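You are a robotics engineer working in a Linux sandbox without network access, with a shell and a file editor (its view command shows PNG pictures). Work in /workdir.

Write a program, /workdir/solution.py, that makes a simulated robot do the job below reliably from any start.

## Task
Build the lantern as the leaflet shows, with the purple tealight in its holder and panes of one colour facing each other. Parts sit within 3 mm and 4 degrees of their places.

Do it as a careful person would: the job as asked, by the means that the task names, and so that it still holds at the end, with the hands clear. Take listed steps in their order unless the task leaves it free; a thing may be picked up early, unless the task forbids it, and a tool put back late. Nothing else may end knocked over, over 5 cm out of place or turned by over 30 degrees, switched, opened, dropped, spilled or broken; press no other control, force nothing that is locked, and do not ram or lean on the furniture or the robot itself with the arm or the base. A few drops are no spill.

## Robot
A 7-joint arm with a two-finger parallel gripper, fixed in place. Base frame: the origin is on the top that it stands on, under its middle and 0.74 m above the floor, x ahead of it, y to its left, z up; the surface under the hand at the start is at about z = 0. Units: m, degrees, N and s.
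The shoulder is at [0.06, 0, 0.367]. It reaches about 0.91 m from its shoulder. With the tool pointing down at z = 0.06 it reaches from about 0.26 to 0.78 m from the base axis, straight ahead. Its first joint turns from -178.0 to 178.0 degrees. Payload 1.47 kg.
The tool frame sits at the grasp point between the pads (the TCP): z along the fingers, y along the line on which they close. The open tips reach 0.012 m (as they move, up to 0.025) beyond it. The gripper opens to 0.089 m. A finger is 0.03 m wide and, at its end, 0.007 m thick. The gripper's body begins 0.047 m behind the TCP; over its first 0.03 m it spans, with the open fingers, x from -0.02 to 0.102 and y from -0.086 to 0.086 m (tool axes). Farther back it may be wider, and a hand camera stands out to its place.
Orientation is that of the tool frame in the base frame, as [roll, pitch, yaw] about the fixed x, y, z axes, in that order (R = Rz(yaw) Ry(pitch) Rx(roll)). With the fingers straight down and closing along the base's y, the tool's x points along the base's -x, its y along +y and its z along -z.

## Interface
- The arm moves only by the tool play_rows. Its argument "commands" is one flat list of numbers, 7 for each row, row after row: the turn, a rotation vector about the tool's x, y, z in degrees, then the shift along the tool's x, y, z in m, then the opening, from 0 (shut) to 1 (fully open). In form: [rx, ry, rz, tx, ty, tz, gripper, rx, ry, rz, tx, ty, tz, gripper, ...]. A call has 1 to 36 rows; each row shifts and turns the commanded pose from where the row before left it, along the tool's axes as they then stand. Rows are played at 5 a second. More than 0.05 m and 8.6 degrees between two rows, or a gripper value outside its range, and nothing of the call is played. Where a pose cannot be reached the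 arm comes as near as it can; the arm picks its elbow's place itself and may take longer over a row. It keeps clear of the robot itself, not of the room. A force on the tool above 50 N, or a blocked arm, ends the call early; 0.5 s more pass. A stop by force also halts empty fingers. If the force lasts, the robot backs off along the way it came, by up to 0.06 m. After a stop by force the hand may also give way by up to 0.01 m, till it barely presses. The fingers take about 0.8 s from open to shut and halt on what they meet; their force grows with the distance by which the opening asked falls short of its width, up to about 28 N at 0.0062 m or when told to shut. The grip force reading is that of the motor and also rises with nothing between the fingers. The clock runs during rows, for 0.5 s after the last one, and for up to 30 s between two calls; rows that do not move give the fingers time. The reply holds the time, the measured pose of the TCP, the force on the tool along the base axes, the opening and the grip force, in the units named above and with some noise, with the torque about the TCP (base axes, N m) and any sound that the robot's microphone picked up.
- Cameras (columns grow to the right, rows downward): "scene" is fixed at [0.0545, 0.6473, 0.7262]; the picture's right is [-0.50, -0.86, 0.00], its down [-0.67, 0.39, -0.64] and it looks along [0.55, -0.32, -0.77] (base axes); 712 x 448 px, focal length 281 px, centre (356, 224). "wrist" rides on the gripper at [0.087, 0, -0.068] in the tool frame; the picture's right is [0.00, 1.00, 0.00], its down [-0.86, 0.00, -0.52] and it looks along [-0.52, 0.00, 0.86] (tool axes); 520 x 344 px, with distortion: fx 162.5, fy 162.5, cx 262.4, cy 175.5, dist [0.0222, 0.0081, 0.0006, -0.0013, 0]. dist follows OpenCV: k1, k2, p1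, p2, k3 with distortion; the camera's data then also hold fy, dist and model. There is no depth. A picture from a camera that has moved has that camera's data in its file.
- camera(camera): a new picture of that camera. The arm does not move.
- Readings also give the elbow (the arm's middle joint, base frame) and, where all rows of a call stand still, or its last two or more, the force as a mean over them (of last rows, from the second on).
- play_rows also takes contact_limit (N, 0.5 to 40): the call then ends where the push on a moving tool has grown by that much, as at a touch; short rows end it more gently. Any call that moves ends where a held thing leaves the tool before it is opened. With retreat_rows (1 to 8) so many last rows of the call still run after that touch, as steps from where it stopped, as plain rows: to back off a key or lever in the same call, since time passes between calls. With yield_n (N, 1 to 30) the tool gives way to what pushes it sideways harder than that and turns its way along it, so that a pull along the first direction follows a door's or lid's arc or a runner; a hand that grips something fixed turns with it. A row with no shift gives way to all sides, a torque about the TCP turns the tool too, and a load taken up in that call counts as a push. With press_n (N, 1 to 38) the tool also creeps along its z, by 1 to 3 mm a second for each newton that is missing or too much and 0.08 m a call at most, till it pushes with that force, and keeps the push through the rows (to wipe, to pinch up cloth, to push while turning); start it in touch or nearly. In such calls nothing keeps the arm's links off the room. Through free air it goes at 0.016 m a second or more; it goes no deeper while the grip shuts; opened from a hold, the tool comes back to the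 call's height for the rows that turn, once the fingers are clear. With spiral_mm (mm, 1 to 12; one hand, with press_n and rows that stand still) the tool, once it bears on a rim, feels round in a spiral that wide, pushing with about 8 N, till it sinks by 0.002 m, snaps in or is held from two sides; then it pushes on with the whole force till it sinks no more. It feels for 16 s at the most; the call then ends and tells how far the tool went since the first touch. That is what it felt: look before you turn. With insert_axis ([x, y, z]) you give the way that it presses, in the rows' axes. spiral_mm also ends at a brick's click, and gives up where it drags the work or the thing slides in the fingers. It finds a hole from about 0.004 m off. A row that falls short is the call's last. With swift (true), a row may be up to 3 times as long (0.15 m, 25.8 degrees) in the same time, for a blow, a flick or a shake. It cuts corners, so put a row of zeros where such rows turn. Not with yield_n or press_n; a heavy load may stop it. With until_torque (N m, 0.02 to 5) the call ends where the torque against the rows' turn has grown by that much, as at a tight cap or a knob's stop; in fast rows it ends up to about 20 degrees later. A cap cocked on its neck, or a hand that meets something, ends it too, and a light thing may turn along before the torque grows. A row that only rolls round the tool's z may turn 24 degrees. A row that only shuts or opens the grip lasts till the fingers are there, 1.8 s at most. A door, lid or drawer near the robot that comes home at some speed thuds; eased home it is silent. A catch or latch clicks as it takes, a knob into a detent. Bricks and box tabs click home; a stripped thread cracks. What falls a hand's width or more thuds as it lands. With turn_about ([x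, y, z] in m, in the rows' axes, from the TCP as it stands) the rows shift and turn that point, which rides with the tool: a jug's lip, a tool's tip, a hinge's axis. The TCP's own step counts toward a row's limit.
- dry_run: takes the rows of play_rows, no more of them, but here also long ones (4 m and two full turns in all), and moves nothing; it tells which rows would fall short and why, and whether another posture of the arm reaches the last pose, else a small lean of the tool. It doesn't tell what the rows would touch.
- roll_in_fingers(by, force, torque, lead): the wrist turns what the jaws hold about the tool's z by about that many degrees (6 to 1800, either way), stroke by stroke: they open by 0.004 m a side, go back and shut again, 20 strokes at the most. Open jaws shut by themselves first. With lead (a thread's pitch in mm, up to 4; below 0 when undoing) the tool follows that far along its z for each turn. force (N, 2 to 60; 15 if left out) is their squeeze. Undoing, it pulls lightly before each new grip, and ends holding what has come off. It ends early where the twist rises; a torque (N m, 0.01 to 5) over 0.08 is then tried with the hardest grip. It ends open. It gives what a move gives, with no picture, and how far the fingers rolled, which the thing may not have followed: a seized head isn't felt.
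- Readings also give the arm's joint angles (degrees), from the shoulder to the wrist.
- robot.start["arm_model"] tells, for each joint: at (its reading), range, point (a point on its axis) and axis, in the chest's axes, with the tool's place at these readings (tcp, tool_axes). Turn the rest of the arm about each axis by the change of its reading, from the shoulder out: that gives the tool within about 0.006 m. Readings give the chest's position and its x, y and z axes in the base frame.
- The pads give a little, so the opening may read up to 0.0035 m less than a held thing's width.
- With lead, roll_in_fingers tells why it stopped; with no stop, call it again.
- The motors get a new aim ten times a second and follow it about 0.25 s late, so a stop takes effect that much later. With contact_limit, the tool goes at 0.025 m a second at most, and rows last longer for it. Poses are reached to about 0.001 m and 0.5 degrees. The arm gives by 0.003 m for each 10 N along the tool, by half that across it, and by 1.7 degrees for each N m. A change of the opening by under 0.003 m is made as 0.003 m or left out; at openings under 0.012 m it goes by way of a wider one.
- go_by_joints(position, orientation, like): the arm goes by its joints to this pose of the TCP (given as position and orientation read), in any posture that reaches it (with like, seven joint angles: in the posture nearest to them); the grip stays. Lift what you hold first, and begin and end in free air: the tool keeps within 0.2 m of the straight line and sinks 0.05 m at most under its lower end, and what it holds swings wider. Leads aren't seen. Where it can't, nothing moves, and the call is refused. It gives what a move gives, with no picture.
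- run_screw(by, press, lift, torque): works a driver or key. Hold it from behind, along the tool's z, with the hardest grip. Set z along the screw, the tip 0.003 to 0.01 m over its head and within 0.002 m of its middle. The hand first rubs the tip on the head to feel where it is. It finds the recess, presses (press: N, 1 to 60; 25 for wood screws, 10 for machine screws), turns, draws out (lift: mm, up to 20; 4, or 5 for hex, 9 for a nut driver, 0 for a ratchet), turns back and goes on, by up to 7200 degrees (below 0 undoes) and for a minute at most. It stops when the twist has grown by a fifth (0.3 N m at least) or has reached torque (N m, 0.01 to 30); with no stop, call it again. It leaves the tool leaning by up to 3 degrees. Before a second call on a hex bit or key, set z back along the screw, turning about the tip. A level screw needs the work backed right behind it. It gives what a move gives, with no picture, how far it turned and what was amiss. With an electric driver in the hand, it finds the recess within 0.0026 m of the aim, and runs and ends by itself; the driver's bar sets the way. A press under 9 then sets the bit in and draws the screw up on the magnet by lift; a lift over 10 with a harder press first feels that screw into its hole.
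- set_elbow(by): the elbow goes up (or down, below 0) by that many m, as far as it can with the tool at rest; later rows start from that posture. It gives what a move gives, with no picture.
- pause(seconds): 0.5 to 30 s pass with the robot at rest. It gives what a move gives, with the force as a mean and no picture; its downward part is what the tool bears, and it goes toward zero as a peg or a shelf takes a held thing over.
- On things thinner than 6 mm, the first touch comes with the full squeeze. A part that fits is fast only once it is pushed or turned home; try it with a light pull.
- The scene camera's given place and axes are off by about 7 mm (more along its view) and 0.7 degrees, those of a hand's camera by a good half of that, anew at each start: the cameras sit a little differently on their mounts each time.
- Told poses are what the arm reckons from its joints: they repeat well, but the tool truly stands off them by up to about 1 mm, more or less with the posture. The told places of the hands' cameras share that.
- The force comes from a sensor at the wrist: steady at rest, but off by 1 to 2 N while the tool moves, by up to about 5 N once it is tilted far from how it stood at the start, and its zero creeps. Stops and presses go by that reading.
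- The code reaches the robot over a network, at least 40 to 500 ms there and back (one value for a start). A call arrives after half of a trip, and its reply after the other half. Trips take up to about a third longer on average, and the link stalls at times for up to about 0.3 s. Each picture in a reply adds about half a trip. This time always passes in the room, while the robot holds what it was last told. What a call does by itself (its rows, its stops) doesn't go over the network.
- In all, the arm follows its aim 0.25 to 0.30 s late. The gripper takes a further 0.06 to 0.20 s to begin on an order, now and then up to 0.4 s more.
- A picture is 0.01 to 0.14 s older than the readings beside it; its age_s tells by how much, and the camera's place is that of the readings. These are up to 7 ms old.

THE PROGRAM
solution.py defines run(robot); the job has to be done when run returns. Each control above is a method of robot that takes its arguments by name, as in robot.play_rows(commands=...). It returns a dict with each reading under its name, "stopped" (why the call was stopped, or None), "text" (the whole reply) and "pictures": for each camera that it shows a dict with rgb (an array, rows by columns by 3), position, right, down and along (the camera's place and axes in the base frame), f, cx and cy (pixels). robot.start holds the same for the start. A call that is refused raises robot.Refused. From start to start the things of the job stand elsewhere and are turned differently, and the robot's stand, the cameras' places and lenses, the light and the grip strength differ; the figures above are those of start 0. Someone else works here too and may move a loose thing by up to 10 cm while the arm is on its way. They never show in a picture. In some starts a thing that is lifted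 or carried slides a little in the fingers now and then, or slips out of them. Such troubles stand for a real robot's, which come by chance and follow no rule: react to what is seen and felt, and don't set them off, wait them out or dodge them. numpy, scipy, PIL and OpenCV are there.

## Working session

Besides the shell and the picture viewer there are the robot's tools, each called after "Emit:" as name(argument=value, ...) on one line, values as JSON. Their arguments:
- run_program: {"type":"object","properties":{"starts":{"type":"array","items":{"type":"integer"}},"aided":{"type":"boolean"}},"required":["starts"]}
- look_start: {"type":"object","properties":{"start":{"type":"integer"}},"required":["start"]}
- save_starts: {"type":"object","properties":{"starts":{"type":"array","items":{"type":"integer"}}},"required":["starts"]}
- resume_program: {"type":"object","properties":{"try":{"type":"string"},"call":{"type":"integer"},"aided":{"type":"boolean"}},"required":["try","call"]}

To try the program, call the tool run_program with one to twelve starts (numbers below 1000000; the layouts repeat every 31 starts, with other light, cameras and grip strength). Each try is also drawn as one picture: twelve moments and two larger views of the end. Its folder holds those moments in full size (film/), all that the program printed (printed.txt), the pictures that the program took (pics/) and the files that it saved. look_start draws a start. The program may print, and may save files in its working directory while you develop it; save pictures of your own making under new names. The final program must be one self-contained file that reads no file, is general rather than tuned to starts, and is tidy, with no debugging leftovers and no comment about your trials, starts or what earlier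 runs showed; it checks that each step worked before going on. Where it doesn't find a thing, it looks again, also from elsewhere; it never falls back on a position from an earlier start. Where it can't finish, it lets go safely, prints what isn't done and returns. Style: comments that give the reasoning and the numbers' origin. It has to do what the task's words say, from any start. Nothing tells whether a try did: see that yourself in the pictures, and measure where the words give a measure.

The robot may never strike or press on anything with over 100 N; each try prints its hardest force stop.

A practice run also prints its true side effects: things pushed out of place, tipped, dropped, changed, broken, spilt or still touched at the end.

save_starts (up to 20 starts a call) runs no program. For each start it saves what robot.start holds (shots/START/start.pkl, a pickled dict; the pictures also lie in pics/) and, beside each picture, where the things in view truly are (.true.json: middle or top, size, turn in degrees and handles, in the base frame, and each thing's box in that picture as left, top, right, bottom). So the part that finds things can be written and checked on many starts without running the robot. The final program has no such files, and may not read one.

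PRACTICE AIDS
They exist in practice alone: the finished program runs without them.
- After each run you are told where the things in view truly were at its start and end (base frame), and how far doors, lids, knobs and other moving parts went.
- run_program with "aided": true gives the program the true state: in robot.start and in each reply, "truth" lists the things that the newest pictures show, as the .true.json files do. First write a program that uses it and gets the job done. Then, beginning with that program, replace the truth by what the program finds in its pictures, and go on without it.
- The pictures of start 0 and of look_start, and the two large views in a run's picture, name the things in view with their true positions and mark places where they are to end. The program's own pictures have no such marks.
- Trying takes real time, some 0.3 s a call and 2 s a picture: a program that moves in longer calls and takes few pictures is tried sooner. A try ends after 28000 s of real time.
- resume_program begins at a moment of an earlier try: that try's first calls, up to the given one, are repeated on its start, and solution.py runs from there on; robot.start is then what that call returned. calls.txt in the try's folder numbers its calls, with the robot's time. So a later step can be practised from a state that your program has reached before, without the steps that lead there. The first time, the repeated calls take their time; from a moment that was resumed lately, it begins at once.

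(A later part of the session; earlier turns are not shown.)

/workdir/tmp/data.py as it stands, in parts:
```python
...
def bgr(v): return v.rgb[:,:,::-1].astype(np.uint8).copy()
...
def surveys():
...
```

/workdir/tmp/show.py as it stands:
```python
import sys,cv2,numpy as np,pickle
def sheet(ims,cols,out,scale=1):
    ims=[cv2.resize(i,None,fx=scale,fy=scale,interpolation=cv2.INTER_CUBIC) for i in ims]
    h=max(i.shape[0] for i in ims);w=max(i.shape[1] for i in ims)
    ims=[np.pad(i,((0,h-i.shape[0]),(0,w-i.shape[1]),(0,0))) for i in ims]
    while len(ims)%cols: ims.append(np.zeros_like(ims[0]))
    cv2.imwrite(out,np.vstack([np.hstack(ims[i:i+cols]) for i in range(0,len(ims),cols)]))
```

```bash
cd /workdir && cat src/30_view.py src/40_parts.py
```

```text
# --------------------------------------------------------------------------
# Pictures, and fitting a part's edges to them
# --------------------------------------------------------------------------

def camera_pose(picture):
    T = shift(*picture["position"])
    axes = np.column_stack([picture["right"], picture["down"], picture["along"]])
    T[:3, :3] = Rotation.from_matrix(axes).as_matrix()
    return T


class View:
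    """A picture, where it was taken from, and the boxes of the hand that stood in it."""

    def __init__(self, picture, tool, gap, mount_error):
        self.rgb = picture["rgb"].astype(np.float32)
        self.told = camera_pose(picture)
        self.tool = tool
        self.hand = tool @ hand_boxes(gap)[:-1]
        self.mount_error = mount_error      # shared by all views of one camera
        self.focal = np.array([picture["f"], picture.get("fy", picture["f"])])
        self.centre = np.array([picture["cx"], picture["cy"]])
        self.distortion = np.array(picture.get("dist", np.zeros(5)), float)

    @property
    def pose(self):
        return self.told @ nudge(self.mount_error)

    @property
    def eye(self):
        return self.pose[:3, 3]

    def moved(self, tool):
        """The same camera with the hand at another pose, to tell what it would see from there."""
        other, step = copy.copy(self), tool @ inverse(self.tool)
        other.tool, other.told, other.hand = tool, step @ self.told, step @ self.hand
        return other

    def project(self, points):
        T = self.pose
        local = (np.asarray(points) - T[:3, 3]) @ T[:3, :3]
        depth = np.maximum(local[..., 2], 1e-3)
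        x, y = local[..., 0] / depth, local[..., 1] / depth
        k1, k2, p1, p2, k3 = self.distortion
        r = np.minimum(x * x + y * y, 6.0)      # beyond the corners the lens model folds back
        radial = 1 + r * (k1 + r * (k2 + r * k3))
        bent = np.stack([x * radial + 2 * p1 * x * y + p2 * (r + 2 * x * x),
                         y * radial + 2 * p2 * x * y + p1 * (r + 2 * y * y)], -1)
        return bent * self.focal + self.centre

    def colours(self, points):
        pixels = self.project(points)
        return np.stack([ndimage.map_coordinates(self.rgb[..., c], [pixels[..., 1], pixels[..., 0]],
                                                 order=1) for c in range(3)], -1)

    def sees(self, points, boxes=()):
        """Which points are in the picture and behind neither the hand nor the boxes."""
        pixels = self.project(points)
        inside = ((pixels > 4) & (pixels < np.array(self.rgb.shape[1::-1]) - 5)).all(1)
        return inside & ~hidden(self.eye, points, [*self.hand, *boxes])


def box_edges(body, eye, spacing, keep=0.9):
    """Points on the edges of a box that show from `eye`: rows of [point, tangent, outward].

    `outward` points off the box along its outline, and is zero on a crease between two faces.
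    """
    local = apply(inverse(body), eye)
    half = np.linalg.norm(body[:3, :3], axis=0)
    axes = body[:3, :3] / half
    rows = []
    for along in range(3):
        i, j = (along + 1) % 3, (along + 2) % 3
        count = max(2, int(2 * keep * half[along] / spacing))
        spots = np.linspace(-1, 1, count + 1) * min(keep, 1 - MM / half[along])
        for si, sj in itertools.product((-1, 1), repeat=2):
            front_i, front_j = si * local[i] > 1, sj * local[j] > 1
            if not (front_i or front_j):
                continue
            points = np.zeros((count + 1, 3))
            points[:, along], points[:, i], points[:, j] = spots, si, sj
            outward = sj * axes[:, j] * (not front_j) + si * axes[:, i] * (not front_i)
            rows.append(np.c_[apply(body, points), np.tile([*axes[:, along], *outward], (count + 1, 1))])
    return np.vstack(rows)


def ring_edges(radius, z, eye=None, side=0, count=36, outward=1.0):
    """Points on a circle, all of it or its half toward (side 1) or away from (side -1) `eye`."""
    angle = np.linspace(0, 2 * np.pi, count, endpoint=False)
    radial = np.c_[np.cos(angle), np.sin(angle), 0 * angle]
    rows = np.c_[radius * radial + (0, 0, z), np.cross((0, 0, 1), radial), outward * radial]
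    return rows[side * (radial @ eye - radius) > 0.02] if side else rows


def find_edges(view, T, rows, tone, reach):
    """Looks across each model edge, `reach` pixels either way, for the edge in the picture.

    Returns the pixels found, the directions looked along, and a weight (0 where none is).
    `tone` is a mix of red, green and blue that is higher on the part than beside it.
    """
    world = apply(T, rows[:, :3])
    pixels = view.project(world)
    along, outward = (view.project(world + 1e-4 * rows[:, k:k + 3] @ T[:3, :3].T) - pixels
                      for k in (3, 6))
    normal = along[:, ::-1] * (1, -1) / (np.linalg.norm(along, axis=1, keepdims=True) + 1e-12)
    normal *= np.where((normal * outward).sum(1) < 0, -1, 1)[:, None]
    offsets = np.arange(-reach - 0.75, reach + 0.8, 0.25)
    grid = (pixels[:, None] + offsets[:, None] * normal[:, None]).astype(np.float32)
    profile = cv2.remap(view.rgb, grid[..., 0], grid[..., 1], cv2.INTER_CUBIC)
    drop, offsets = profile[:, :-4] - profile[:, 4:], offsets[2:-2]
    strength = np.linalg.norm(drop, axis=2)
    if tone is not None:
        outline = rows[:, 6:].any(1)
        strength[outline] = drop[outline] @ tone / np.linalg.norm(tone)
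    before, middle, after = strength[:, :-2], strength[:, 1:-1], strength[:, 2:]
    # Grain gives steps of about 3 grey levels a pixel; a real edge has 5 or more.
    peaks = np.where((middle >= before) & (middle > after) & (middle > 5), middle, 0)
    best = np.argmax(np.sqrt(peaks) * np.exp(-0.5 * (offsets[1:-1] / reach) ** 2), 1)
    a, b, c, peak = (v[np.arange(len(rows)), best] for v in (before, middle, after, peaks))
    offset = offsets[1:-1][best] + 0.125 * np.clip((a - c) / np.minimum(a - 2 * b + c, -1e-6), -1, 1)
    return pixels + offset[:, None] * normal, normal, np.minimum(peak / 15, 1)


def solve_robustly(residuals, x, spread, scale):
    """A few Gauss-Newton steps with Cauchy weights, and a pull toward x = 0 by `spread`."""
    for _ in range(3):
        errors, weights = residuals(x)
        J = np.column_stack([(residuals(x + d)[0] - errors) * 100 for d in np.diag(spread) / 100])
        weights = weights / (1 + (errors / scale) ** 2)
        H = J.T @ (J * weights[:, None]) + np.eye(len(x))
        x = x - spread * np.linalg.solve(H, J.T @ (weights * errors) + x / spread)
    return x


def fit(kind, guess, views, spread, others=(), reaches=(5, 3, 2, 1.5), pivot=None,
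        mount_spread=None):
    """Fits a part's pose to its edges in the views; returns it and the share of edges found.

    `spread` tells how far the guess may be off along and about the axes of `pivot` (m and
    degrees; the part's middle if left out), `others` are boxes that may hide it. With `mount_spread`, the error of the
    camera's told place is fitted too, and kept.
    """
    spread = np.r_[spread, mount_spread] if mount_spread else np.array(spread, float)
    pivot = guess @ shift(z=kind.middle) if pivot is None else pivot
    mount_error, on_pivot = views[0].mount_error, inverse(pivot) @ guess
    x = np.r_[np.zeros(6), mount_error][:len(spread)]

    def placed(x):
        if mount_spread:
            mount_error[:] = x[6:]
        return pivot @ nudge(x) @ on_pivot

    def residuals(x):
        T = placed(x)
        errors = [((view.project(apply(T, points)) - pixels) * normal).sum(1)
                  for view, points, pixels, normal, _ in found]
        return np.concatenate(errors), np.concatenate([f[4] for f in found])

    for reach in reaches:
        T, found = placed(x), []
        for view in views:
            rows = kind.edges(apply(inverse(T), view.eye))
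            rows = rows[view.sees(apply(T, rows[:, :3]), others)]
            if len(rows):
                found.append((view, rows[:, :3], *find_edges(view, T, rows, kind.tone, reach)))
        if sum(len(f[1]) for f in found) < 12:
            return guess, 0.0
        x = solve_robustly(residuals, x, spread, reach / 4)
    errors, weights = residuals(x)
    return placed(x), float(np.mean((np.abs(errors) < 0.7) & (weights > 0)))


# --------------------------------------------------------------------------
# The kit. Sizes were measured in close-ups; each part's origin is the middle of its underside.
# --------------------------------------------------------------------------

DARK = np.array([-1.0, -1.0, -1.0])
CORNER = 0.046          # the posts stand this far from the lantern's middle, both ways
QUARTERS = (0, 90, 180, 270)
ALL_ROUND = range(0, 360, 15)


class Kind:
    """What is known of one sort of part.

    boxes     its outline, for keeping clear of it
    tone      a mix of red, green and blue that is higher on it than beside it
    width     what the jaws close on; `spare` is the room left on each side going in
    tips      where the fingertips go, `headings` and `pitches` how the hand may stand there
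    alike     the turns about its z that leave it looking the same
    entry     how far it goes into its seat from the first touch
    """
    tone, spare, alike = None, 0.010, (0,)
    headings, pitches = ALL_ROUND, (0, 10, -10, 20, -20)

    @property
    def middle(self):
        return self.height / 2

    def grips(self):
        """Poses of the tool in the part's frame, each with a cost."""
        for tips, heading, pitch in itertools.product(self.tips, self.headings, self.pitches):
            yield abs(pitch) / 8, tips @ hand_down(heading, pitch) @ shift(z=-fingertip(self.width))


class Base(Kind):
    name, height, tone = "base", 0.026, DARK
    boxes = [box((-0.063, 0.063), (-0.063, 0.063), (0.004, 0.026))]     # it stands on 4 mm feet

    def edges(self, eye):
        return box_edges(self.boxes[0], eye, 0.006)


class Lantern(Base):
    """The room that the whole lantern takes, to aim the camera at."""
    name, height = "lantern", 0.14
    boxes = [box((-0.063, 0.063), (-0.063, 0.063), (0, 0.14))]


class Holder(Kind):
    name, height, width, entry = "holder", 0.014, 0.046, 0.004
    tone = np.array([0.35, 0.35, -1.0])
    boxes = disc(width / 2, (0, height))
    tips, alike = [shift(z=0.0065)], ALL_ROUND

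    def edges(self, eye):
        rim = ring_edges(0.023, self.height, count=48)
        far_rim = rim[rim[:, 6:] @ eye < 0.023]
        return np.vstack([far_rim, ring_edges(0.023, 0, eye, 1, count=48),
                          ring_edges(0.0195, 0.006, eye, -1, outward=0)])


class Tealight(Kind):
    name, height, width, entry = "tealight", 0.015, 0.038, 0.008
    tone = np.array([0.3, -1.0, 0.7])
    boxes = disc(width / 2, (0, height))
    tips, alike = [shift(z=0.009)], ALL_ROUND

    def edges(self, eye):
        return ring_edges(0.0185, self.height)


class Post(Kind):
    """Its grooves face its own -x and -y."""
    name, height, width, entry, tone = "post", 0.13, 0.016, 0.016, DARK
    boxes = [box((-0.008, 0.008), (-0.008, 0.008), (0, 0.13))]
    tips, headings, pitches = [shift(z=0.1)], QUARTERS, (0, 10, -10, 20, -20, 30, -30)

    def edges(self, eye):
        rows = box_edges(self.boxes[0], eye, 0.003)
        return rows[rows[:, 6:].any(1)]


class Pane(Kind):
    height, width, entry = 0.105, 0.003, 0.114
    boxes = [box((-0.042, 0.042), (-0.0015, 0.0015), (0, 0.105))]
    tips, headings, alike = [shift(z=0.08)], (0, 180), (0, 180)

    def __init__(self, colour, tone):
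        self.name, self.tone = colour + " pane", np.array(tone)

    def edges(self, eye):
        rows = box_edges(self.boxes[0], eye, 0.004)
        return rows[rows[:, 6:].any(1)]


class Frame(Kind):
    """Wider than the jaws, so it is taken by a wall, with one finger in its round hole."""
    name, height, width, entry, tone = "top frame", 0.011, 0.038, 0.009, DARK
    boxes = [box((-0.062, 0.062), (-0.062, 0.062), (0, 0.011))]
    tips = [turn(z=a) @ shift(y=0.043, z=0.001) for a in QUARTERS]
    headings, alike, spare = (0, 180), QUARTERS, 0.005

    def edges(self, eye):
        return np.vstack([box_edges(self.boxes[0], eye, 0.006), ring_edges(0.028, 0.011, outward=0)])


class Cap(Kind):
    name, height, width, entry = "cap", 0.045, 0.02, 0.007
    boxes = disc(0.038, (0, 0.024)) + disc(0.009, (0.024, 0.045))
    tips, alike = [shift(z=0.029)], ALL_ROUND

    def edges(self, eye):
        return np.vstack([ring_edges(0.038, 0.008), ring_edges(0.009, 0.045, count=16)])


BASE, HOLDER, TEALIGHT, POST, FRAME, CAP = Base(), Holder(), Tealight(), Post(), Frame(), Cap()
LANTERN = Lantern()
ORANGE, GREEN = Pane("orange", (0.4, 0.0, -1.0)), Pane("green", (-1.0, 0.2, 0.0))


class Part:
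    """One piece of the kit, where it was last seen."""

    def __init__(self, kind, pose):
        self.kind, self.pose = kind, pose

    @property
    def boxes(self):
        return list(self.pose @ np.array(self.kind.boxes))

    @property
    def middle(self):
        return apply(self.pose, (0, 0, self.kind.middle))


def face_grooves(pose, views, others):
    """Turns a post's pose by quarters so that its -x and -y are the faces with the dark stripe."""
    along = np.linspace(0.03, 0.115, 12)
    stripes = np.zeros((4, 2))
    for view, (face, angle) in itertools.product(views, enumerate(QUARTERS)):
        T = pose @ turn(z=angle)
        eye = apply(inverse(T), view.eye)
        square_on = eye[0] / np.hypot(*eye[:2])
        middle, left, right = (apply(T, [(0.008, y, z) for z in along]) for y in (0, -0.005, 0.005))
        seen = view.sees(middle, others)
        if square_on > 0.4 and seen.any():
            middle, left, right = (view.colours(p[seen]).sum(1) for p in (middle, left, right))
            darker = np.median(1 - middle / np.minimum(left, right).clip(1))
            stripes[face] += np.array([darker, 1]) * seen.sum() * square_on ** 2
    # One of two opposite faces has a groove; it reads 30 to 60 % darker, a plain face 0 %.
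    grooved = (stripes[:, 0] - 0.12 * stripes[:, 1]) / (stripes[:, 1] + 2)
    score = [grooved[(k + 2) % 4] + grooved[(k + 3) % 4] - grooved[k] - grooved[(k + 1) % 4]
             for k in range(4)]
    return pose @ turn(z=90 * np.argmax(score)), np.abs(grooved[:2] - grooved[2:]).min()
```

```bash
cd /workdir && cat src/60_cell.py src/70_job.py
```

```text
# --------------------------------------------------------------------------
# Moving and looking among the things on the table
# --------------------------------------------------------------------------

TABLE = box((-2, 2), (-2, 2), (-0.1, 0))
CLUTTER = box((-2, 2), (-2, 2), (-0.1, 0.07))       # low things that are not looked for
FINGERS = [0, 1, 3, 4]                              # the fingers' ends among the hand's boxes


class Cell:
    """The robot, and what it knows of the things round it."""

    def __init__(self, robot):
        self.robot, self.arm = robot, Arm(robot)
        self.kinematics = self.arm.kinematics
        self.mount_error = np.zeros(6)
        self.view = View(robot.start["pictures"]["wrist"], self.arm.pose, FULL_GAP, self.mount_error)
        self.fixtures = list(PEDESTAL)
        self.loose, self.built = [], []     # the first of the built parts is the base
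        self.held = self.grip = None        # the part in the fingers; the tool's pose in its frame

    def obstacles(self, but=None):
        parts = [p for p in self.loose + self.built if p is not but]
        return np.array([TABLE, *self.fixtures, *(b for p in parts for b in p.boxes)])

    def screens(self, but=None):
        """The boxes that hide what is behind them; panes are seen through."""
        parts = [p for p in self.loose + self.built if p is not but and not isinstance(p.kind, Pane)]
        return [*self.fixtures, *(b for p in parts for b in p.boxes)]

    def picture(self):
        picture = self.robot.camera(camera="wrist")["pictures"]["wrist"]
        self.view = View(picture, self.arm.pose, self.arm.gap, self.mount_error)
        return self.view

    def outline(self):
        """The boxes that ride with the tool."""
        hand = hand_boxes(self.arm.gap)
        return np.concatenate([hand, inverse(self.grip) @ self.held.kind.boxes]) if self.held else hand

    def climbs(self, T, height):
        """Ways from T up to a height: straight, or toward the easy middle of the arm's reach."""
        rise = shift(z=max(0.0, height - T[2, 3]))
        outward = (T[:3, 3] - self.kinematics.shoulder) * (1, 1, 0)
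        radius = np.linalg.norm(outward)
        ease = shift(*outward * (np.clip(radius, 0.32, 0.58) / radius - 1))
        return [T, rise @ T], [T, ease @ rise @ T], [T, ease @ T, ease @ rise @ T]

    def find_way(self, goal):
        """The lowest clear way to the goal: up in lines, across by the joints, down in lines."""
        outline, obstacles = self.outline(), self.obstacles()

        def climb(T, height):
            # A tight end is allowed, as long as the way does not make it tighter.
            margin = min(0.012, clearance(T @ outline, obstacles) - 0.002)
            for way in self.climbs(T, height):
                poses = [P for A, B in zip(way, way[1:]) for P in steps(A, B, 0.012)]
                if (all(self.kinematics.solve(P) is not None for P in poses[::-5])
                        and all(clearance(P @ outline, obstacles) > margin for P in poses)):
                    return way
            return None

        for height in np.arange(0.12, 0.41, 0.035):
            up = climb(self.arm.aim, height)
            down = up and climb(goal, height)
            if not down:
                continue
            first, last = self.kinematics.solve(up[-1]), self.kinematics.solve(down[-1])
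            across = (self.kinematics.forward(joints)[0] @ outline for joints in
                      np.linspace(first, last, int(np.abs(last - first).max() / 1.5) + 2))
            if all(clearance(boxes, [*obstacles, CLUTTER]) > 0.02 for boxes in across):
                return up[1:], last, down[::-1]
        return None

    def travel(self, goal):
        """Goes to the goal; returns False, with nothing moved, if there is no clear way."""
        way = self.find_way(goal)
        if way is None:
            return False
        up, joints, down = way
        self.move(*up)
        self.check(self.arm.swing(down[0], joints))
        self.move(*down[1:])
        return True

    def move(self, *poses):
        for T in poses:
            if not np.allclose(T, self.arm.aim):
                self.check(self.arm.line(T))

    def check(self, stopped):
        if stopped:
            raise Trouble(f"the arm stopped on its way: {stopped}")

    def look_at(self, part, side):
        """Takes a picture of a part from about `side` degrees round from straight beyond it.

        Near 45 degrees from above, a round part's outline tells the most about its lean.
        """
        azimuth = self.kinematics.azimuth(part.middle)
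        camera = (inverse(self.view.tool) @ self.view.told)[:3, 3]
        obstacles, screens, options = [*self.obstacles(), CLUTTER], self.screens(part), []
        for far, slant, aside, twist, outward in itertools.product(
                (0.17, 0.21, 0.26, 0.32), (45, 30), (0, 25, -25), (0, 45, -45), (0, 25)):
            toward = unit(azimuth + side + aside)
            eye = part.middle + far * (np.sin(np.radians(slant)) * toward
                                       + (0, 0, np.cos(np.radians(slant))))
            T = turn(*-outward * unit(azimuth + 90)) @ hand_down(azimuth + side + aside + twist)
            T[:3, 3] = eye - T[:3, :3] @ camera
            if clearance(T @ hand_boxes(self.arm.gap), obstacles) > 0.022:
                points = apply(part.pose, part.kind.edges(apply(inverse(part.pose), eye))[::3, :3])
                unseen = 1 - self.view.moved(T).sees(points, screens).mean()
                cost = 12 * far - slant / 20 + abs(aside) / 30 + abs(twist) / 90 + outward / 30
                options.append((cost + 6 * unseen, T))
        for _, T in sorted(options, key=lambda option: option[0]):
            if self.kinematics.solve(T) is not None and self.travel(T):
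                return self.picture()
        return None

    def look_round(self, part, sides):
        self.arm.grip(FULL_GAP) if self.arm.opening < 1 else None
        if wrap(bearing(self.arm.aim[:3, 0]) - self.kinematics.azimuth(self.arm.aim[:3, 3])) > 0:
            sides = sides[::-1]         # begin on the side that the camera is on
        views = [view for view in (self.look_at(part, side) for side in sides) if view]
        if not views:
            raise Trouble(f"there is no room to look at the {part.kind.name}")
        return views

    def strain(self, T, gap, obstacles):
        """How awkward it is to work at a pose; infinite where the hand or the arm can't."""
        hand = T @ hand_boxes(gap)
        fingers = clearance(hand[FINGERS], obstacles)
        body = clearance(np.delete(hand, FINGERS, 0), obstacles)
        if fingers < 0.0005 or body < 0.005:
            return np.inf
        joints = self.kinematics.solve(T)
        if joints is None or self.kinematics.solve(shift(z=0.04) @ T, joints) is None:
            return np.inf
        return (max(0.0, 0.01 - fingers) * 200 + (0.03 - body) * 100 + (joints[6] / 130) ** 2
                + max(0.0, 70 - joints[3]) / 10 + max(0.0, joints[3] - 174) / 4)


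# --------------------------------------------------------------------------
# The job
# --------------------------------------------------------------------------

def seats():
    """The leaflet's steps: each part, and the places in the base's frame that are open to it."""
    corners = [turn(z=a) @ shift(CORNER, CORNER, 0.010) for a in QUARTERS]
    sides = [turn(z=a) @ shift(0, CORNER, 0.026) for a in QUARTERS]
    return [(HOLDER, [shift(z=0.022)]), (TEALIGHT, [shift(z=0.028)]), (POST, corners),
            (ORANGE, sides[::2]), (GREEN, sides[1::2]), (FRAME, [shift(z=0.131)]),
            (CAP, [shift(z=0.1355)])]


class Job(Cell):

    @property
    def base(self):
        return self.built[0]

    def calibrate(self):
        views = self.look_round(self.base, (-135, -45, 45, 135))
        self.base.pose, share = fit(BASE, self.base.pose, views, [0.01, 0.01, 0.0002, 0.05, 0.05, 5],
                                    self.screens(self.base), (10, 6, 4, 3, 2, 1.5, 1.5),
                                    mount_spread=[0.003, 0.003, 0.007, 0.4, 0.4, 0.4])
        note("calibrated", self.mount_error[:3] * 1000, self.mount_error[3:], share)

    def inspect(self, part):
        sides = (-120, 0, 120) if part.kind in (HOLDER, TEALIGHT, CAP) else (-60, 60)
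        views, screens = self.look_round(part, sides), self.screens(part)
        guesses = [part.pose]
        if part.kind in (HOLDER, TEALIGHT, CAP):
            guesses += [part.pose @ shift(z=part.kind.middle) @ turn(*18 * unit(a)) @ shift(z=-part.kind.middle) for a in range(0, 360, 60)]
        spread = [0.005] * 3 + ([20, 20, 1] if len(guesses) > 1 else [3, 3, 5])
        part.pose, share = max((fit(part.kind, g, views, spread, screens, (5, 4, 3, 2, 1.5)) for g in guesses), key=lambda f: f[1])
        sure = 1
        if part.kind is POST:
            part.pose, sure = face_grooves(part.pose, views, screens)
        note("inspected", part.kind.name, part.middle * 1000, lean(part.pose), share, sure, len(views))
        return views

    def best_seat(self, kind, grip, places):
        obstacles = self.obstacles()
        raised = shift(z=0.002)
        options = [(self.strain(raised @ self.base.pose @ place @ turn(z=a) @ grip, kind.width + 0.008, obstacles), i, a)
                   for i, place in enumerate(places) for a in kind.alike]
        return min(options)

    def best_grip(self, part, places):
        kind, obstacles = part.kind, self.obstacles(part)
        options = []
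        for cost, grip in kind.grips():
            T = part.pose @ grip
            cost += abs(T[2, 1]) * 6
            options.append((cost + self.strain(T, kind.width + 2 * kind.spare, obstacles), grip))
        options.sort(key=lambda option: option[0])
        best, tried = (np.inf, None), 0
        for cost, grip in options:
            if cost >= best[0] or tried == 8:
                break
            total = cost + self.best_seat(kind, grip, places)[0]
            tried += total < np.inf
            if total < best[0]:
                best = total, grip
        if best[1] is None:
            raise Trouble(f"there is no way to grip the {kind.name}")
        note("grip cost", best[0], "lean", 180 - lean(best[1]))
        return best[1]

    def pick(self, part, places):
        kind, arm = part.kind, self.arm
        views = self.inspect(part)
        grip = self.best_grip(part, places)
        back = shift(z=-(kind.height - (grip @ shift(z=fingertip(kind.width)))[2, 3] + 0.025))
        arm.grip(kind.width + 2 * kind.spare)
        if not self.travel(part.pose @ grip @ back):
            raise Trouble(f"there is no clear way to the {kind.name}")
        view = self.picture()
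        P, share = fit(kind, part.pose, [view], [0.002] * 3 + [2] * 3, self.screens(part))
        note("above", (inverse(part.pose) @ P @ shift(z=kind.height))[:3, 3] * 1000 - (0, 0, kind.height * 1000), share)
        T = part.pose @ grip
        stopped = arm.line(T, step=0.003, contact_limit=6)
        if stopped:
            raise Trouble(f"the fingers met something at the {kind.name}: {stopped}")
        arm.settle(T)
        error = inverse(T) @ arm.pose
        self.picture()
        arm.grip(0)
        note("gripped", arm.gap * 1000, error[:3, 3] * 1000, rotvec(error), arm.reading["force"], arm.reading["gripper_force"])
        self.loose.remove(part)
        self.held, self.grip = part, grip @ shift(x=error[0, 3], z=error[2, 3]) @ turn(y=rotvec(error)[1])
        self.check(arm.line(shift(z=0.022 if kind is FRAME else 0.035) @ arm.aim, step=0.004))
        self.in_hand(self.picture())

    def in_hand(self, view):
        kind = self.held.kind
        guess = view.tool @ inverse(self.grip)
        P, share = fit(kind, guess, [view], [0.003, 0.001, 0.003, 0.5, 3, 0.5], self.screens(), pivot=view.tool @ shift(z=0.015))
        d = inverse(view.tool) @ P @ inverse(guess) @ view.tool
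        note("in hand: bottom off", (inverse(view.tool) @ P)[:3, 3] * 1000 - inverse(self.grip)[:3, 3] * 1000, rotvec(d), share)

    def refit_base(self, views):
        P, share = fit(BASE, self.base.pose, views, [0.01, 0.01, 0.0001, 0.02, 0.02, 5], self.screens(self.base) + (list(views[0].tool @ inverse(self.grip) @ self.held.kind.boxes) if self.held else []))
        step = P @ inverse(self.base.pose)
        note("base moved", (P - self.base.pose)[:3, 3] * 1000, rotvec(step)[2], share)
        for part in self.built:
            part.pose = step @ part.pose

    def mouth(self, kind, place):
        """The part's pose where it begins to enter its seat, on the parts as they now stand."""
        seat = self.base.pose @ place
        if kind in (TEALIGHT, CAP):
            seat[:2, 3] = self.built[-1].pose[:2, 3]
        elif kind is FRAME or isinstance(kind, Pane):
            posts = [inverse(seat) @ p.pose for p in self.built if p.kind is POST]
            posts = [T for T in posts if kind is FRAME or abs(T[1, 3]) < 0.02]
            feet, tops = (np.array([apply(T, (0, 0, z)) for T in posts]) @ (1, 1j, 0) for z in (0, POST.height))
            note("tops", (tops - feet).real * 1000, (tops - feet).imag * 1000)
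            middle = tops.mean()
            seat = seat @ shift(middle.real, middle.imag) @ turn(z=np.angle(np.vdot(feet, tops - middle), deg=True))
        return shift(z=kind.entry) @ seat

    def place(self, places):
        part, kind, arm = self.held, self.held.kind, self.arm
        cost, index, angle = self.best_seat(kind, self.grip, places)
        place = places[index] @ turn(z=angle)
        if not self.travel(shift(z=kind.entry + 0.025) @ self.base.pose @ place @ self.grip):
            raise Trouble(f"there is no clear way to the {kind.name}'s place")
        view = self.picture()
        self.in_hand(view)
        self.refit_base([view])
        mouth, foot = self.mouth(kind, place), inverse(self.grip)[:3, 3]
        seat = shift(z=-kind.entry) @ mouth if kind in (TEALIGHT, CAP) else self.base.pose @ place
        for dx, dy in ((0, 0), (1, 0), (-1, 0), (0, 1), (0, -1), (2, 0), (-2, 0), (0, 2), (0, -2), (3, 0), (-3, 0)):
            aside = shift(*(dx * np.cross(arm.aim[:3, 1], (0, 0, -1)) + dy * arm.aim[:3, 1]) * MM * (1, 1, 0))
            T = aside @ mouth @ self.grip
            stopped = arm.line(shift(z=0.004) @ T, step=0.003, contact_limit=5)
            if not stopped:
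                arm.settle(shift(z=0.004) @ T, foot)
                stopped = arm.line(shift(z=-0.005) @ T, step=0.001, contact_limit=4)
            depth = (mouth - arm.pose @ inverse(self.grip))[2, 3]
            note("try", dx, dy, bool(stopped), "depth", depth * 1000, arm.reading["wrist_torque"])
            if not stopped or depth > 0.0025:
                break
            self.picture()
            self.move(shift(z=0.004) @ arm.aim)
        else:
            raise Trouble(f"the {kind.name} does not go in")
        T = aside @ seat @ self.grip
        if not stopped and kind.entry > 0.012:
            stopped = arm.line(shift(z=0.004) @ T, step=0.003, contact_limit=8)
        if not stopped:
            stopped = arm.line(shift(z=-0.008) @ T, step=0.001, contact_limit=5)
        height = (arm.pose @ inverse(self.grip) - seat)[2, 3]
        note("inserted", bool(stopped), "off", (arm.pose @ inverse(self.grip) - seat)[:3, 3] * 1000, arm.reading["force"])
        if height > 0.012:
            raise Trouble(f"the {kind.name} sticks")
        arm.grip(kind.width + 0.01)
        part.pose, self.held = seat, None
        self.built.append(part)
        self.move(shift(z=0.05) @ arm.aim)
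        places.pop(index)
        if kind is not POST or not places:
            self.verify(part)

    def verify(self, part):
        views = self.look_round(part if part.kind in (HOLDER, TEALIGHT) else Part(LANTERN, self.base.pose), (-50, 50))
        self.refit_base(views)
        for p in self.built[1:]:
            if p.kind is POST and part.kind not in (FRAME, CAP):
                p.pose, share = fit(POST, p.pose, views, [0.0001, 0.0001, 0.0001, 2, 2, 1], self.screens(p), (8, 5, 3, 2, 1.5), pivot=p.pose @ shift(z=0.008))
                note("  post", (apply(inverse(self.base.pose) @ p.pose, (0, 0, 0.13))) * 1000, share)
            elif p is part:
                p.pose, share = fit(p.kind, p.pose, views, [0.002] * 3 + [2] * 3, self.screens(p), (4, 3, 2, 1.5))
                L = inverse(self.base.pose) @ p.pose
                note("  is", p.kind.name, L[:3, 3] * 1000, "top", apply(L, (0, 0, p.kind.height)) * 1000, wrap(bearing(L[:3, 0]), 90), share)

    def straighten(self):
        for _ in range(3):
            done = True
            for post in [p for p in self.built if p.kind is POST]:
                corner = np.sign((inverse(self.base.pose) @ post.pose)[:2, 3])
                upright = self.base.pose @ shift(*corner * CORNER, 0.01)
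                off = apply(inverse(upright) @ post.pose, (0, 0, 0.13))[:2]
                for axis in np.flatnonzero(np.abs(off) > 0.0015):
                    done = False
                    options = [upright @ shift(z=0.124) @ hand_down(90 - 90 * axis + a) @ shift(z=-fingertip(0.016)) for a in (0, 180)]
                    T = min(options, key=lambda T: self.strain(shift(z=0.003) @ T, 0.036, self.obstacles(post)))
                    self.arm.grip(0.036)
                    self.travel(shift(z=0.025) @ T)
                    stopped = self.arm.line(T, step=0.002, contact_limit=5)
                    self.arm.settle(T)
                    self.arm.grip(0.0165)
                    note("pinched", off * 1000, axis, stopped, self.arm.gap * 1000, self.arm.reading["force"])
                    self.arm.grip(0.03)
                    self.move(shift(z=0.03) @ T)
            if done:
                return
            self.verify(self.built[-1])

    def build(self):
        self.survey()
        self.calibrate()
        for kind, places in seats():
            if kind is FRAME:
                self.straighten()
            while places:
                parts = [p for p in self.loose if p.kind is kind]
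                part = min(parts, key=lambda p: np.linalg.norm(p.middle - self.base.middle))
                self.pick(part, places)
                self.place(places)
        self.move(shift(z=0.05) @ self.arm.aim)
```

```bash
cd /workdir && cat tmp/aid.py tmp/rec.py tmp/data.py
```

```text
NOTES=[]
def note(*a):
    f=lambda v: ('%.2f'%v if isinstance(v,float) else '['+' '.join('%.1f'%x for x in np.ravel(v))+']' if isinstance(v,(np.ndarray,list)) else str(v))
    NOTES.append('%d '%(len(REC.log)-1)+' '.join(f(v) for v in a))
KINDS={'lantern base':BASE,'candle holder':HOLDER,'purple tealight':TEALIGHT,'corner post':POST,'top frame':FRAME,'chimney cap':CAP,'orange pane':ORANGE,'green pane':GREEN}
def survey(self):
    K=self.kinematics;truth={}
    self.move(shift(z=0.36-self.arm.aim[2,3])@self.arm.aim)
    for az in ((-60,0,60) if self.arm.pose[1,3]<0 else (60,0,-60)):
        T=shift(*(K.shoulder*[1,1,0]+0.45*unit(az)+[0,0,0.36]))@hand_down(az,20)
        self.arm.swing(T,K.solve(T));self.picture()
        for t in REC.log[-1][2]['truth']+REC.start['truth']:
            if 'size' in t: truth[(t['name'],tuple(np.round(t['centre'],2)))]=t
    for t in truth.values():
        P=shift(*t['centre'])@turn(z=t['yaw'])
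        if t['name']=='lantern leaflet':
            self.fixtures.append(P@shift(0,-0.0965,-0.133)@turn(x=-28)@box((-.21,.21),(-.005,.03),(0,.30)))
        elif t['name'] in KINDS:
            k=KINDS[t['name']];p=Part(k,P@shift(z=-k.height/2))
            (self.built if k is BASE else self.loose).append(p)
            if k is POST: self.fixtures+=[p.pose@box((-.016,.016),(-.016,.016),(-.01,.014))]
            if isinstance(k,Pane): self.fixtures+=[p.pose@box((-.047,.047),(-.009,.009),(-.01,.018))]
Job.survey=survey
def run(robot):
    global REC
    import traceback
    REC=Recorder(robot)
    try: Job(REC).build()
    except Exception as e:
        note(traceback.format_exc()[-700:] if not isinstance(e,Trouble) else e);print(NOTES[-1])
    finally:
        REC.save();open('notes.txt','w').write('\n'.join(NOTES)+'\n')


class Recorder:
    def __init__(s, robot):
        s._r = robot; s.start = robot.start; s.Refused = robot.Refused; s.log = [("start", {}, robot.start)]
    def __getattr__(s, name):
        def call(**kw):
            try: r = getattr(s._r, name)(**kw)
            except s.Refused as e:
                s.log.append((name, kw, str(e))); raise
            s.log.append((name, kw, r)); return r
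        return call
    def save(s):
        import pickle
        pickle.dump(s.log, open("log.pkl", "wb"))
import sys;sys.path.insert(0,'/workdir/tmp')
import pickle,glob,os
def load_src(*names):
    g={}
    fs=sorted(glob.glob('/workdir/src/*.py'))
    for f in fs: exec(compile(open(f).read(),f,'exec'),g)
    return g
globals().update(load_src())
from show import sheet
np.set_printoptions(precision=2,suppress=True,linewidth=170)
def tool_of(r):
    T=shift(*r['position']);T[:3,:3]=Rotation.from_euler('xyz',r['orientation'],degrees=True).as_matrix();return T
def dataset(d):
    L=pickle.load(open(d+'/log.pkl','rb'));tags=dict((i,t) for t,i in L[-1][1]);truth=L[-1][2]
    err=np.zeros(6);V={}
    for i,(n,kw,r) in enumerate(L[:-1]):
        if 'position' in r: last=r
        if i in tags: V.setdefault(tags[i],[]).append(View(r['pictures']['wrist'],tool_of(last),last['finger_gap'],err))
    return V,truth,err,L
DS=sorted(glob.glob('/workdir/runs/008_*')+glob.glob('/workdir/runs/009_*'),key=lambda s:int(s.split('start')[1]))
def bgr(v): return v.rgb[:,:,::-1].astype(np.uint8).copy()
KIND={'lantern base':BASE,'candle holder':HOLDER,'purple tealight':TEALIGHT,'corner post':POST,'top frame':FRAME,'chimney cap':CAP,'orange pane':ORANGE,'green pane':GREEN}
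def tpose(t):
    k=KIND[t['name']];return shift(*t['centre'])@turn(z=t['yaw'])@shift(z=-k.height/2)
def tboxes(truth,skip=None): return [tpose(t)@b for t in truth if t['name'] in KIND and t is not skip and 'pane' not in t['name'] for b in KIND[t['name']].boxes]
def calib(V,truth):
    t=[t for t in truth if t['name']=='lantern base'][0]
    return fit(BASE,tpose(t),V['base'],[.01,.01,.0002,.05,.05,5],tboxes(truth,t),(10,6,4,3,2,1.5,1.5),None,[.003,.003,.007]+[.4]*3)
def crop(v,k,T,half=40,z=4,draw=True,others=()):
    c=v.project(apply(T,[0,0,k.height/2]));M=np.array([[z,0,z*(half-c[0])],[0,z,z*(half-c[1])]],float)
    im=cv2.warpAffine(bgr(v),M,(int(2*half*z),)*2,flags=cv2.INTER_CUBIC)
    if draw:
        rows=k.edges(apply(inverse(T),v.eye));rows=rows[v.sees(apply(T,rows[:,:3]),others)]
        for p in v.project(apply(T,rows[:,:3])): cv2.circle(im,tuple(np.round((M@[*p,1])*16).astype(int)),16,(255,255,0),-1,cv2.LINE_AA,4)
    return im
def runlog(d,err=None):
    """views by call number, with the truth of each"""
    L=pickle.load(open(d+'/log.pkl','rb'));err=np.zeros(6) if err is None else err;V={}
    for i,(n,kw,r) in enumerate(L):
        if isinstance(r,str): continue
        if 'position' in r: last=r
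        if n=='camera' and 'wrist' in r['pictures']:
            V[i]=View(r['pictures']['wrist'],tool_of(last),last['finger_gap'],err);V[i].truth=r.get('truth',[]);V[i].joints=np.array(last['joint angles'])
    return V,err,L
def named(v,n): return [t for t in v.truth if t['name'].endswith(n)]
def surveys():
    out=[]
    for d in sorted(glob.glob('/workdir/runs/00[89]_*')+glob.glob('/workdir/runs/01[12]_*')):
        L=pickle.load(open(d+'/log.pkl','rb'));err=np.zeros(6);vs=[];truth={}
        for n,kw,r in L:
            if not isinstance(r,dict): continue
            if 'position' in r: last=r
            if n=='camera':
                vs.append(View(r['pictures']['wrist'],tool_of(last),last['finger_gap'],err))
            for t in r.get('truth',[]):
                if 'size' in t: truth[(t['name'],tuple(t['centre']))]=t
            if len(vs)==3: break
        out.append((os.path.basename(d),vs,list(truth.values())))
    return out
```

View /workdir/start0/pics/000_scene.png

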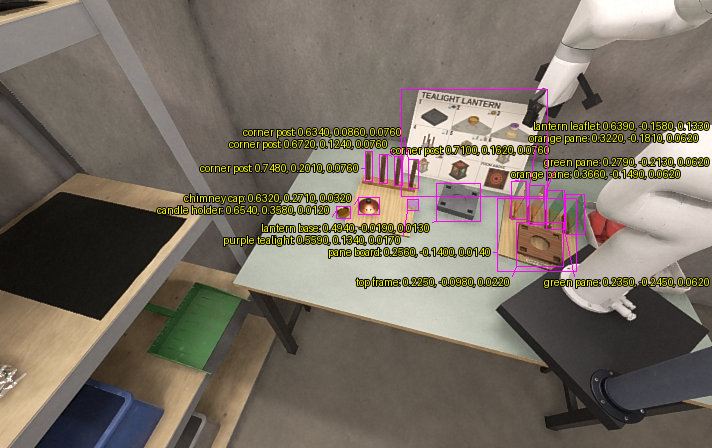

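```bash
cd /workdir && cat tmp/show.py; ls runs/012_start4 runs/012_start4/film; cat runs/012_start4/printed.txt | head -30; cat runs/012_start4/notes.txt | head -120
```

```text
import sys,cv2,numpy as np,pickle
def sheet(ims,cols,out,scale=1):
    ims=[cv2.resize(i,None,fx=scale,fy=scale,interpolation=cv2.INTER_CUBIC) for i in ims]
    h=max(i.shape[0] for i in ims);w=max(i.shape[1] for i in ims)
    ims=[np.pad(i,((0,h-i.shape[0]),(0,w-i.shape[1]),(0,0))) for i in ims]
    while len(ims)%cols: ims.append(np.zeros_like(ims[0]))
    cv2.imwrite(out,np.vstack([np.hstack(ims[i:i+cols]) for i in range(0,len(ims),cols)]))
runs/012_start4:
calls.txt
film
film.png
log.pkl
notes.txt
pics
printed.txt
solution.py

runs/012_start4/film:
00_0s.png
01_38s.png
02_64s.png
03_100s.png
04_132s.png
05_186s.png
06_233s.png
07_323s.png
08_400s.png
09_556s.png
10_649s.png
11_753s.png
19 calibrated [-1.5 0.5 10.6] [0.2 0.2 -0.5] 0.93
25 inspected holder [425.7 -190.2 16.0] 22.06 0.73 1 3
25 grip cost 0.92 lean 0.00
30 above [-0.8 1.1 -1.2] 0.90
35 gripped 45.20 [-0.4 -0.1 0.2] [0.2 0.0 0.1] [-0.2 0.0 -0.1] 23.00
37 in hand: bottom off [-2.0 -0.5 1.4] [0.1 -0.8 0.0] 0.85
42 in hand: bottom off [-1.1 -1.0 0.8] [0.1 0.1 -0.0] 0.82
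42 base moved [0.2 -0.2 0.0] 0.02 0.81
44 try 0 0 True depth 2.41 [-0.0 -0.0 0.0]
48 try 1 0 True depth 2.51 [0.0 0.0 -0.0]
48 inserted True off [0.5 -0.4 1.5] [-0.3 0.0 -0.2]
59 base moved [-0.4 0.3 -0.0] -0.03 0.90
59   is holder [0.2 0.8 22.6] top [0.3 1.0 36.6] -45.00 0.71
68 inspected tealight [525.2 -325.1 16.7] 0.79 0.93 1 3
68 grip cost 5.07 lean 10.00
72 above [-0.4 -0.5 -0.7] 1.00
75 gripped 36.80 [-0.1 0.2 -0.4] [-0.1 -0.0 0.1] [0.2 -0.1 0.1] 23.50
77 in hand: bottom off [-0.1 0.0 0.4] [0.0 0.1 -0.0] 0.81
81 in hand: bottom off [-0.6 -0.5 0.3] [0.0 0.6 -0.0] 0.53
81 base moved [0.3 0.1 0.0] 0.06 0.96
86 try 0 0 False depth 5.53 [-0.0 -0.0 0.0]
87 inserted True off [0.3 -0.6 1.0] [-0.3 0.0 0.2]
98 base moved [-0.2 0.0 0.0] -0.07 0.90
98   is tealight [0.7 1.3 28.0] top [0.5 1.2 43.0] 45.00 0.97
107 inspected post [459.4 -386.8 76.2] 0.34 0.92 0.19 2
107 grip cost 0.47 lean 0.00
111 above [0.3 -0.3 -0.6] 0.86
114 gripped 16.00 [-0.1 0.2 0.2] [-0.1 -0.1 0.0] [-0.1 -0.2 0.1] 22.70
116 in hand: bottom off [0.1 -0.2 1.3] [0.1 1.2 -0.0] 0.90
120 in hand: bottom off [0.1 -0.4 0.5] [0.0 0.5 -0.0] 0.89
120 base moved [0.2 0.2 0.0] -0.05 0.99
123 try 0 0 False depth 4.55 [0.1 0.0 0.0]
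125 inserted True off [0.1 -0.4 0.4] [-0.3 -0.3 0.5]
133 inspected post [513.3 -387.1 75.3] 0.35 0.73 0.25 2
133 grip cost 0.45 lean 0.00
137 above [1.0 0.3 -0.6] 0.94
141 gripped 16.40 [0.2 -0.1 0.0] [-0.1 -0.1 -0.1] [-0.1 -0.3 0.3] 22.80
143 in hand: bottom off [0.5 -1.1 0.6] [0.4 1.5 -0.0] 0.91
148 in hand: bottom off [0.8 -0.7 0.1] [0.4 1.4 -0.0] 0.84
148 base moved [0.4 -0.8 0.0] 0.00 0.98
150 try 0 0 False depth 4.64 [0.0 0.1 0.0]
152 inserted True off [-0.2 -0.1 -0.9] [-0.6 -0.4 0.4]
162 inspected post [566.8 -387.1 75.4] 0.38 0.85 0.21 2
162 grip cost 0.42 lean 0.00
166 above [0.2 -0.5 -0.7] 0.90
169 gripped 16.40 [0.1 -0.1 0.4] [0.2 -0.2 -0.1] [-0.6 -0.4 0.1] 22.90
171 in hand: bottom off [0.3 -0.4 1.0] [0.2 1.2 0.0] 0.85
175 in hand: bottom off [0.5 -0.5 0.2] [0.1 1.0 0.0] 0.86
175 base moved [-1.0 0.7 -0.0] 0.06 0.92
177 try 0 0 False depth 5.45 [0.0 -0.1 0.0]
179 inserted True off [0.0 -0.3 -0.4] [-0.1 -0.7 0.6]
189 inspected post [620.9 -387.3 76.6] 0.16 0.80 0.20 2
189 grip cost 2.38 lean 0.00
194 above [0.1 -0.7 -0.9] 0.99
197 gripped 16.00 [-0.3 -0.1 0.1] [0.0 -0.3 0.0] [-0.2 -0.7 0.1] 22.50
199 in hand: bottom off [0.5 0.2 0.9] [-0.0 0.6 0.0] 0.81
204 in hand: bottom off [0.3 -0.2 1.2] [0.0 0.9 0.0] 0.91
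204 base moved [0.7 -1.1 0.0] -0.06 1.00
214 try 0 0 False depth 5.61 [0.1 -0.1 0.0]
216 inserted True off [-0.1 -0.2 0.5] [-0.4 -0.2 0.2]
223 base moved [-0.3 0.8 -0.0] 0.08 0.90
223   post [46.5 -45.9 140.0] 0.87
223   post [-45.8 -45.9 140.0] 0.92
223   post [46.4 45.5 140.0] 0.81
223   post [-45.8 46.5 140.0] 0.92
230 inspected orange pane [97.5 -384.4 61.0] 2.12 0.70 1 2
230 grip cost 2.17 lean 0.00
233 above [0.2 -0.5 -0.5] 0.46
242 gripped 2.90 [0.1 -0.3 -0.3] [-0.3 -0.1 -0.0] [-0.7 -0.4 0.0] 20.00
244 in hand: bottom off [0.3 -0.6 -0.1] [0.2 0.0 -0.0] 0.42
247 in hand: bottom off [-0.5 0.0 0.1] [0.2 -0.6 -0.0] 0.45
247 base moved [0.1 0.5 -0.0] 0.02 0.78
247 tops [0.5 0.2] [0.1 0.1]
251 try 0 0 False depth 4.61 [0.1 0.0 0.0]
253 inserted True off [-0.1 -0.4 -0.8] [0.0 -0.1 0.6]
260 base moved [0.0 -0.5 -0.0] -0.15 0.90
260   post [46.4 -45.8 140.0] 0.81
260   post [-45.4 -46.4 140.0] 0.82
260   post [45.8 46.4 140.0] 0.80
260   post [-45.8 46.5 140.0] 0.96
260   is orange pane [0.2 -47.0 26.7] top [-0.2 -45.3 131.7] 0.32 0.59
267 inspected orange pane [43.8 -383.8 61.4] 1.57 0.75 1 2
267 grip cost 2.19 lean 0.00
270 above [-0.3 -0.5 0.2] 0.46
276 gripped 3.20 [-0.2 -0.0 0.1] [0.1 0.0 0.1] [-1.3 -0.6 0.0] 19.90
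278 in hand: bottom off [4.6 -0.6 0.7] [0.0 1.5 0.0] 0.52
281 in hand: bottom off [0.5 -0.1 -1.7] [0.1 0.3 -0.3] 0.41
281 base moved [0.2 -0.6 -0.0] 0.16 0.82
281 tops [-0.3 0.3] [0.4 0.5]
291 try 0 0 False depth 5.19 [0.1 0.1 -0.0]
293 inserted True off [0.3 -0.2 -0.4] [0.4 -0.3 0.2]
300 base moved [-0.6 0.8 0.0] -0.06 0.91
300   post [46.8 -45.6 140.0] 0.85
300   post [-45.2 -46.2 140.0] 0.83
300   post [47.2 46.2 140.0] 0.73
300   post [-45.2 46.3 140.0] 0.96
300   is orange pane [0.2 44.5 26.1] top [-0.2 46.1 131.0] 0.42 0.46
304 inspected green pane [-9.4 -384.3 60.5] 0.92 0.79 1 2
304 grip cost 2.23 lean 0.00
307 above [0.3 0.3 0.4] 0.60
315 gripped 3.20 [-0.2 0.1 0.3] [0.2 0.0 0.1] [-1.1 -0.6 0.0] 20.10
317 in hand: bottom off [4.2 -0.9 0.7] [0.0 1.5 0.1] 0.71
320 in hand: bottom off [-2.2 -0.0 0.4] [-0.1 -1.3 0.1] 0.19
320 base moved [0.8 0.3 0.0] -0.05 0.84
320 tops [-0.1 0.2] [-0.8 -0.9]
326 try 0 0 False depth 4.89 [0.1 0.0 0.0]
328 inserted True off [-0.0 -1.6 -1.1] [-0.1 -0.2 0.6]
335 base moved [-0.6 -0.3 -0.0] 0.03 0.89
335   post [46.6 -46.0 140.0] 0.83
335   post [-45.9 -46.5 140.0] 0.80
335   post [47.1 45.8 140.0] 0.65
335   post [-45.5 46.4 140.0] 0.78
335   is green pane [-46.6 0.2 26.1] top [-45.1 -0.2 131.1] 0.08 0.68
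343 inspected green pane [-61.5 -384.1 62.1] 2.06 0.78 1 2
343 grip cost 1.44 lean 0.00
348 above [0.6 -0.4 -0.7] 0.73
359 gripped 3.20 [-0.4 0.3 -0.0] [0.1 -0.1 -0.1] [-0.3 -0.7 0.1] 20.10
361 in hand: bottom off [4.7 -1.2 0.0] [0.4 2.0 0.2] 0.59
364 in hand: bottom off [-0.8 -0.3 0.5] [-0.1 -1.0 -0.0] 0.29
364 base moved [0.5 -0.1 0.0] 0.24 0.90
```

```bash
cd /workdir && cat > tmp/s1.py <<'E'
from data import *
S=surveys()
ims=[]
for n,vs,tr in [S[1],S[11]]:
    print(n)
    ims+=[bgr(v) for v in vs]
sheet(ims,3,'tmp/a.png',1.25)
for t in S[11][2]: print(t)
E
cd tmp && cd .. && python tmp/s1.py
```

```text
008_start12
012_start2
{'name': 'lantern base', 'centre': [0.275, -0.26, 0.013], 'size': [0.126, 0.126, 0.026], 'yaw': -114.0, 'tilt': 0, 'foot_top_z': [0.0, 0.026]}
{'name': 'corner post', 'centre': [0.621, -0.387, 0.076], 'size': [0.016, 0.016, 0.13], 'yaw': 0.0, 'tilt': 0, 'foot_top_z': [0.011, 0.141]}
{'name': 'orange pane', 'centre': [0.104, -0.381, 0.062], 'size': [0.084, 0.003, 0.105], 'yaw': -95.0, 'tilt': 2, 'foot_top_z': [0.009, 0.114]}
{'name': 'corner post', 'centre': [0.567, -0.387, 0.076], 'size': [0.016, 0.016, 0.13], 'yaw': 90.0, 'tilt': 0, 'foot_top_z': [0.011, 0.141]}
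{'name': 'green pane', 'centre': [-0.004, -0.372, 0.062], 'size': [0.084, 0.003, 0.105], 'yaw': -95.0, 'tilt': 2, 'foot_top_z': [0.009, 0.114]}
{'name': 'corner post', 'centre': [0.513, -0.387, 0.076], 'size': [0.016, 0.016, 0.13], 'yaw': 0.0, 'tilt': 0, 'foot_top_z': [0.011, 0.141]}
{'name': 'orange pane', 'centre': [0.05, -0.376, 0.062], 'size': [0.084, 0.003, 0.105], 'yaw': -95.0, 'tilt': 2, 'foot_top_z': [0.009, 0.114]}
{'name': 'corner post', 'centre': [0.459, -0.387, 0.076], 'size': [0.016, 0.016, 0.13], 'yaw': 90.0, 'tilt': 0, 'foot_top_z': [0.011, 0.141]}
{'name': 'green pane', 'centre': [-0.057, -0.367, 0.062], 'size': [0.084, 0.003, 0.105], 'yaw': -95.0, 'tilt': 2, 'foot_top_z': [0.009, 0.114]}
{'name': 'candle holder', 'centre': [0.517, -0.221, 0.016], 'size': [0.046, 0.046, 0.014], 'yaw': 156.0, 'tilt': 0, 'foot_top_z': [0.009, 0.023]}
{'name': 'purple tealight', 'centre': [0.52, -0.434, 0.014], 'size': [0.038, 0.038, 0.015], 'yaw': -179.0, 'tilt': 20, 'foot_top_z': [0.0, 0.027]}
{'name': 'top frame', 'centre': [0.033, -0.25, 0.022], 'size': [0.124, 0.124, 0.011], 'yaw': 175.0, 'tilt': 0, 'foot_top_z': [0.016, 0.027]}
{'name': 'chimney cap', 'centre': [0.664, -0.273, 0.028], 'size': [0.076, 0.076, 0.045], 'yaw': 72.0, 'tilt': 15, 'foot_top_z': [-0.006, 0.063]}
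{'name': 'lantern leaflet', 'centre': [0.295, -0.575, 0.133], 'size': [0.42, 0.193, 0.265], 'yaw': 180.0, 'tilt': 0, 'foot_top_z': [0.0, 0.265]}
{'name': 'pane board', 'centre': [0.028, -0.302, 0.014], 'size': [0.22, 0.26, 0.027], 'yaw': 175.0, 'tilt': 0, 'foot_top_z': [0.0, 0.027]}
{'name': 'post board', 'centre': [0.54, -0.295, 0.013], 'size': [0.22, 0.26, 0.025], 'yaw': -180.0, 'tilt': 0, 'foot_top_z': [0.0, 0.025]}
```

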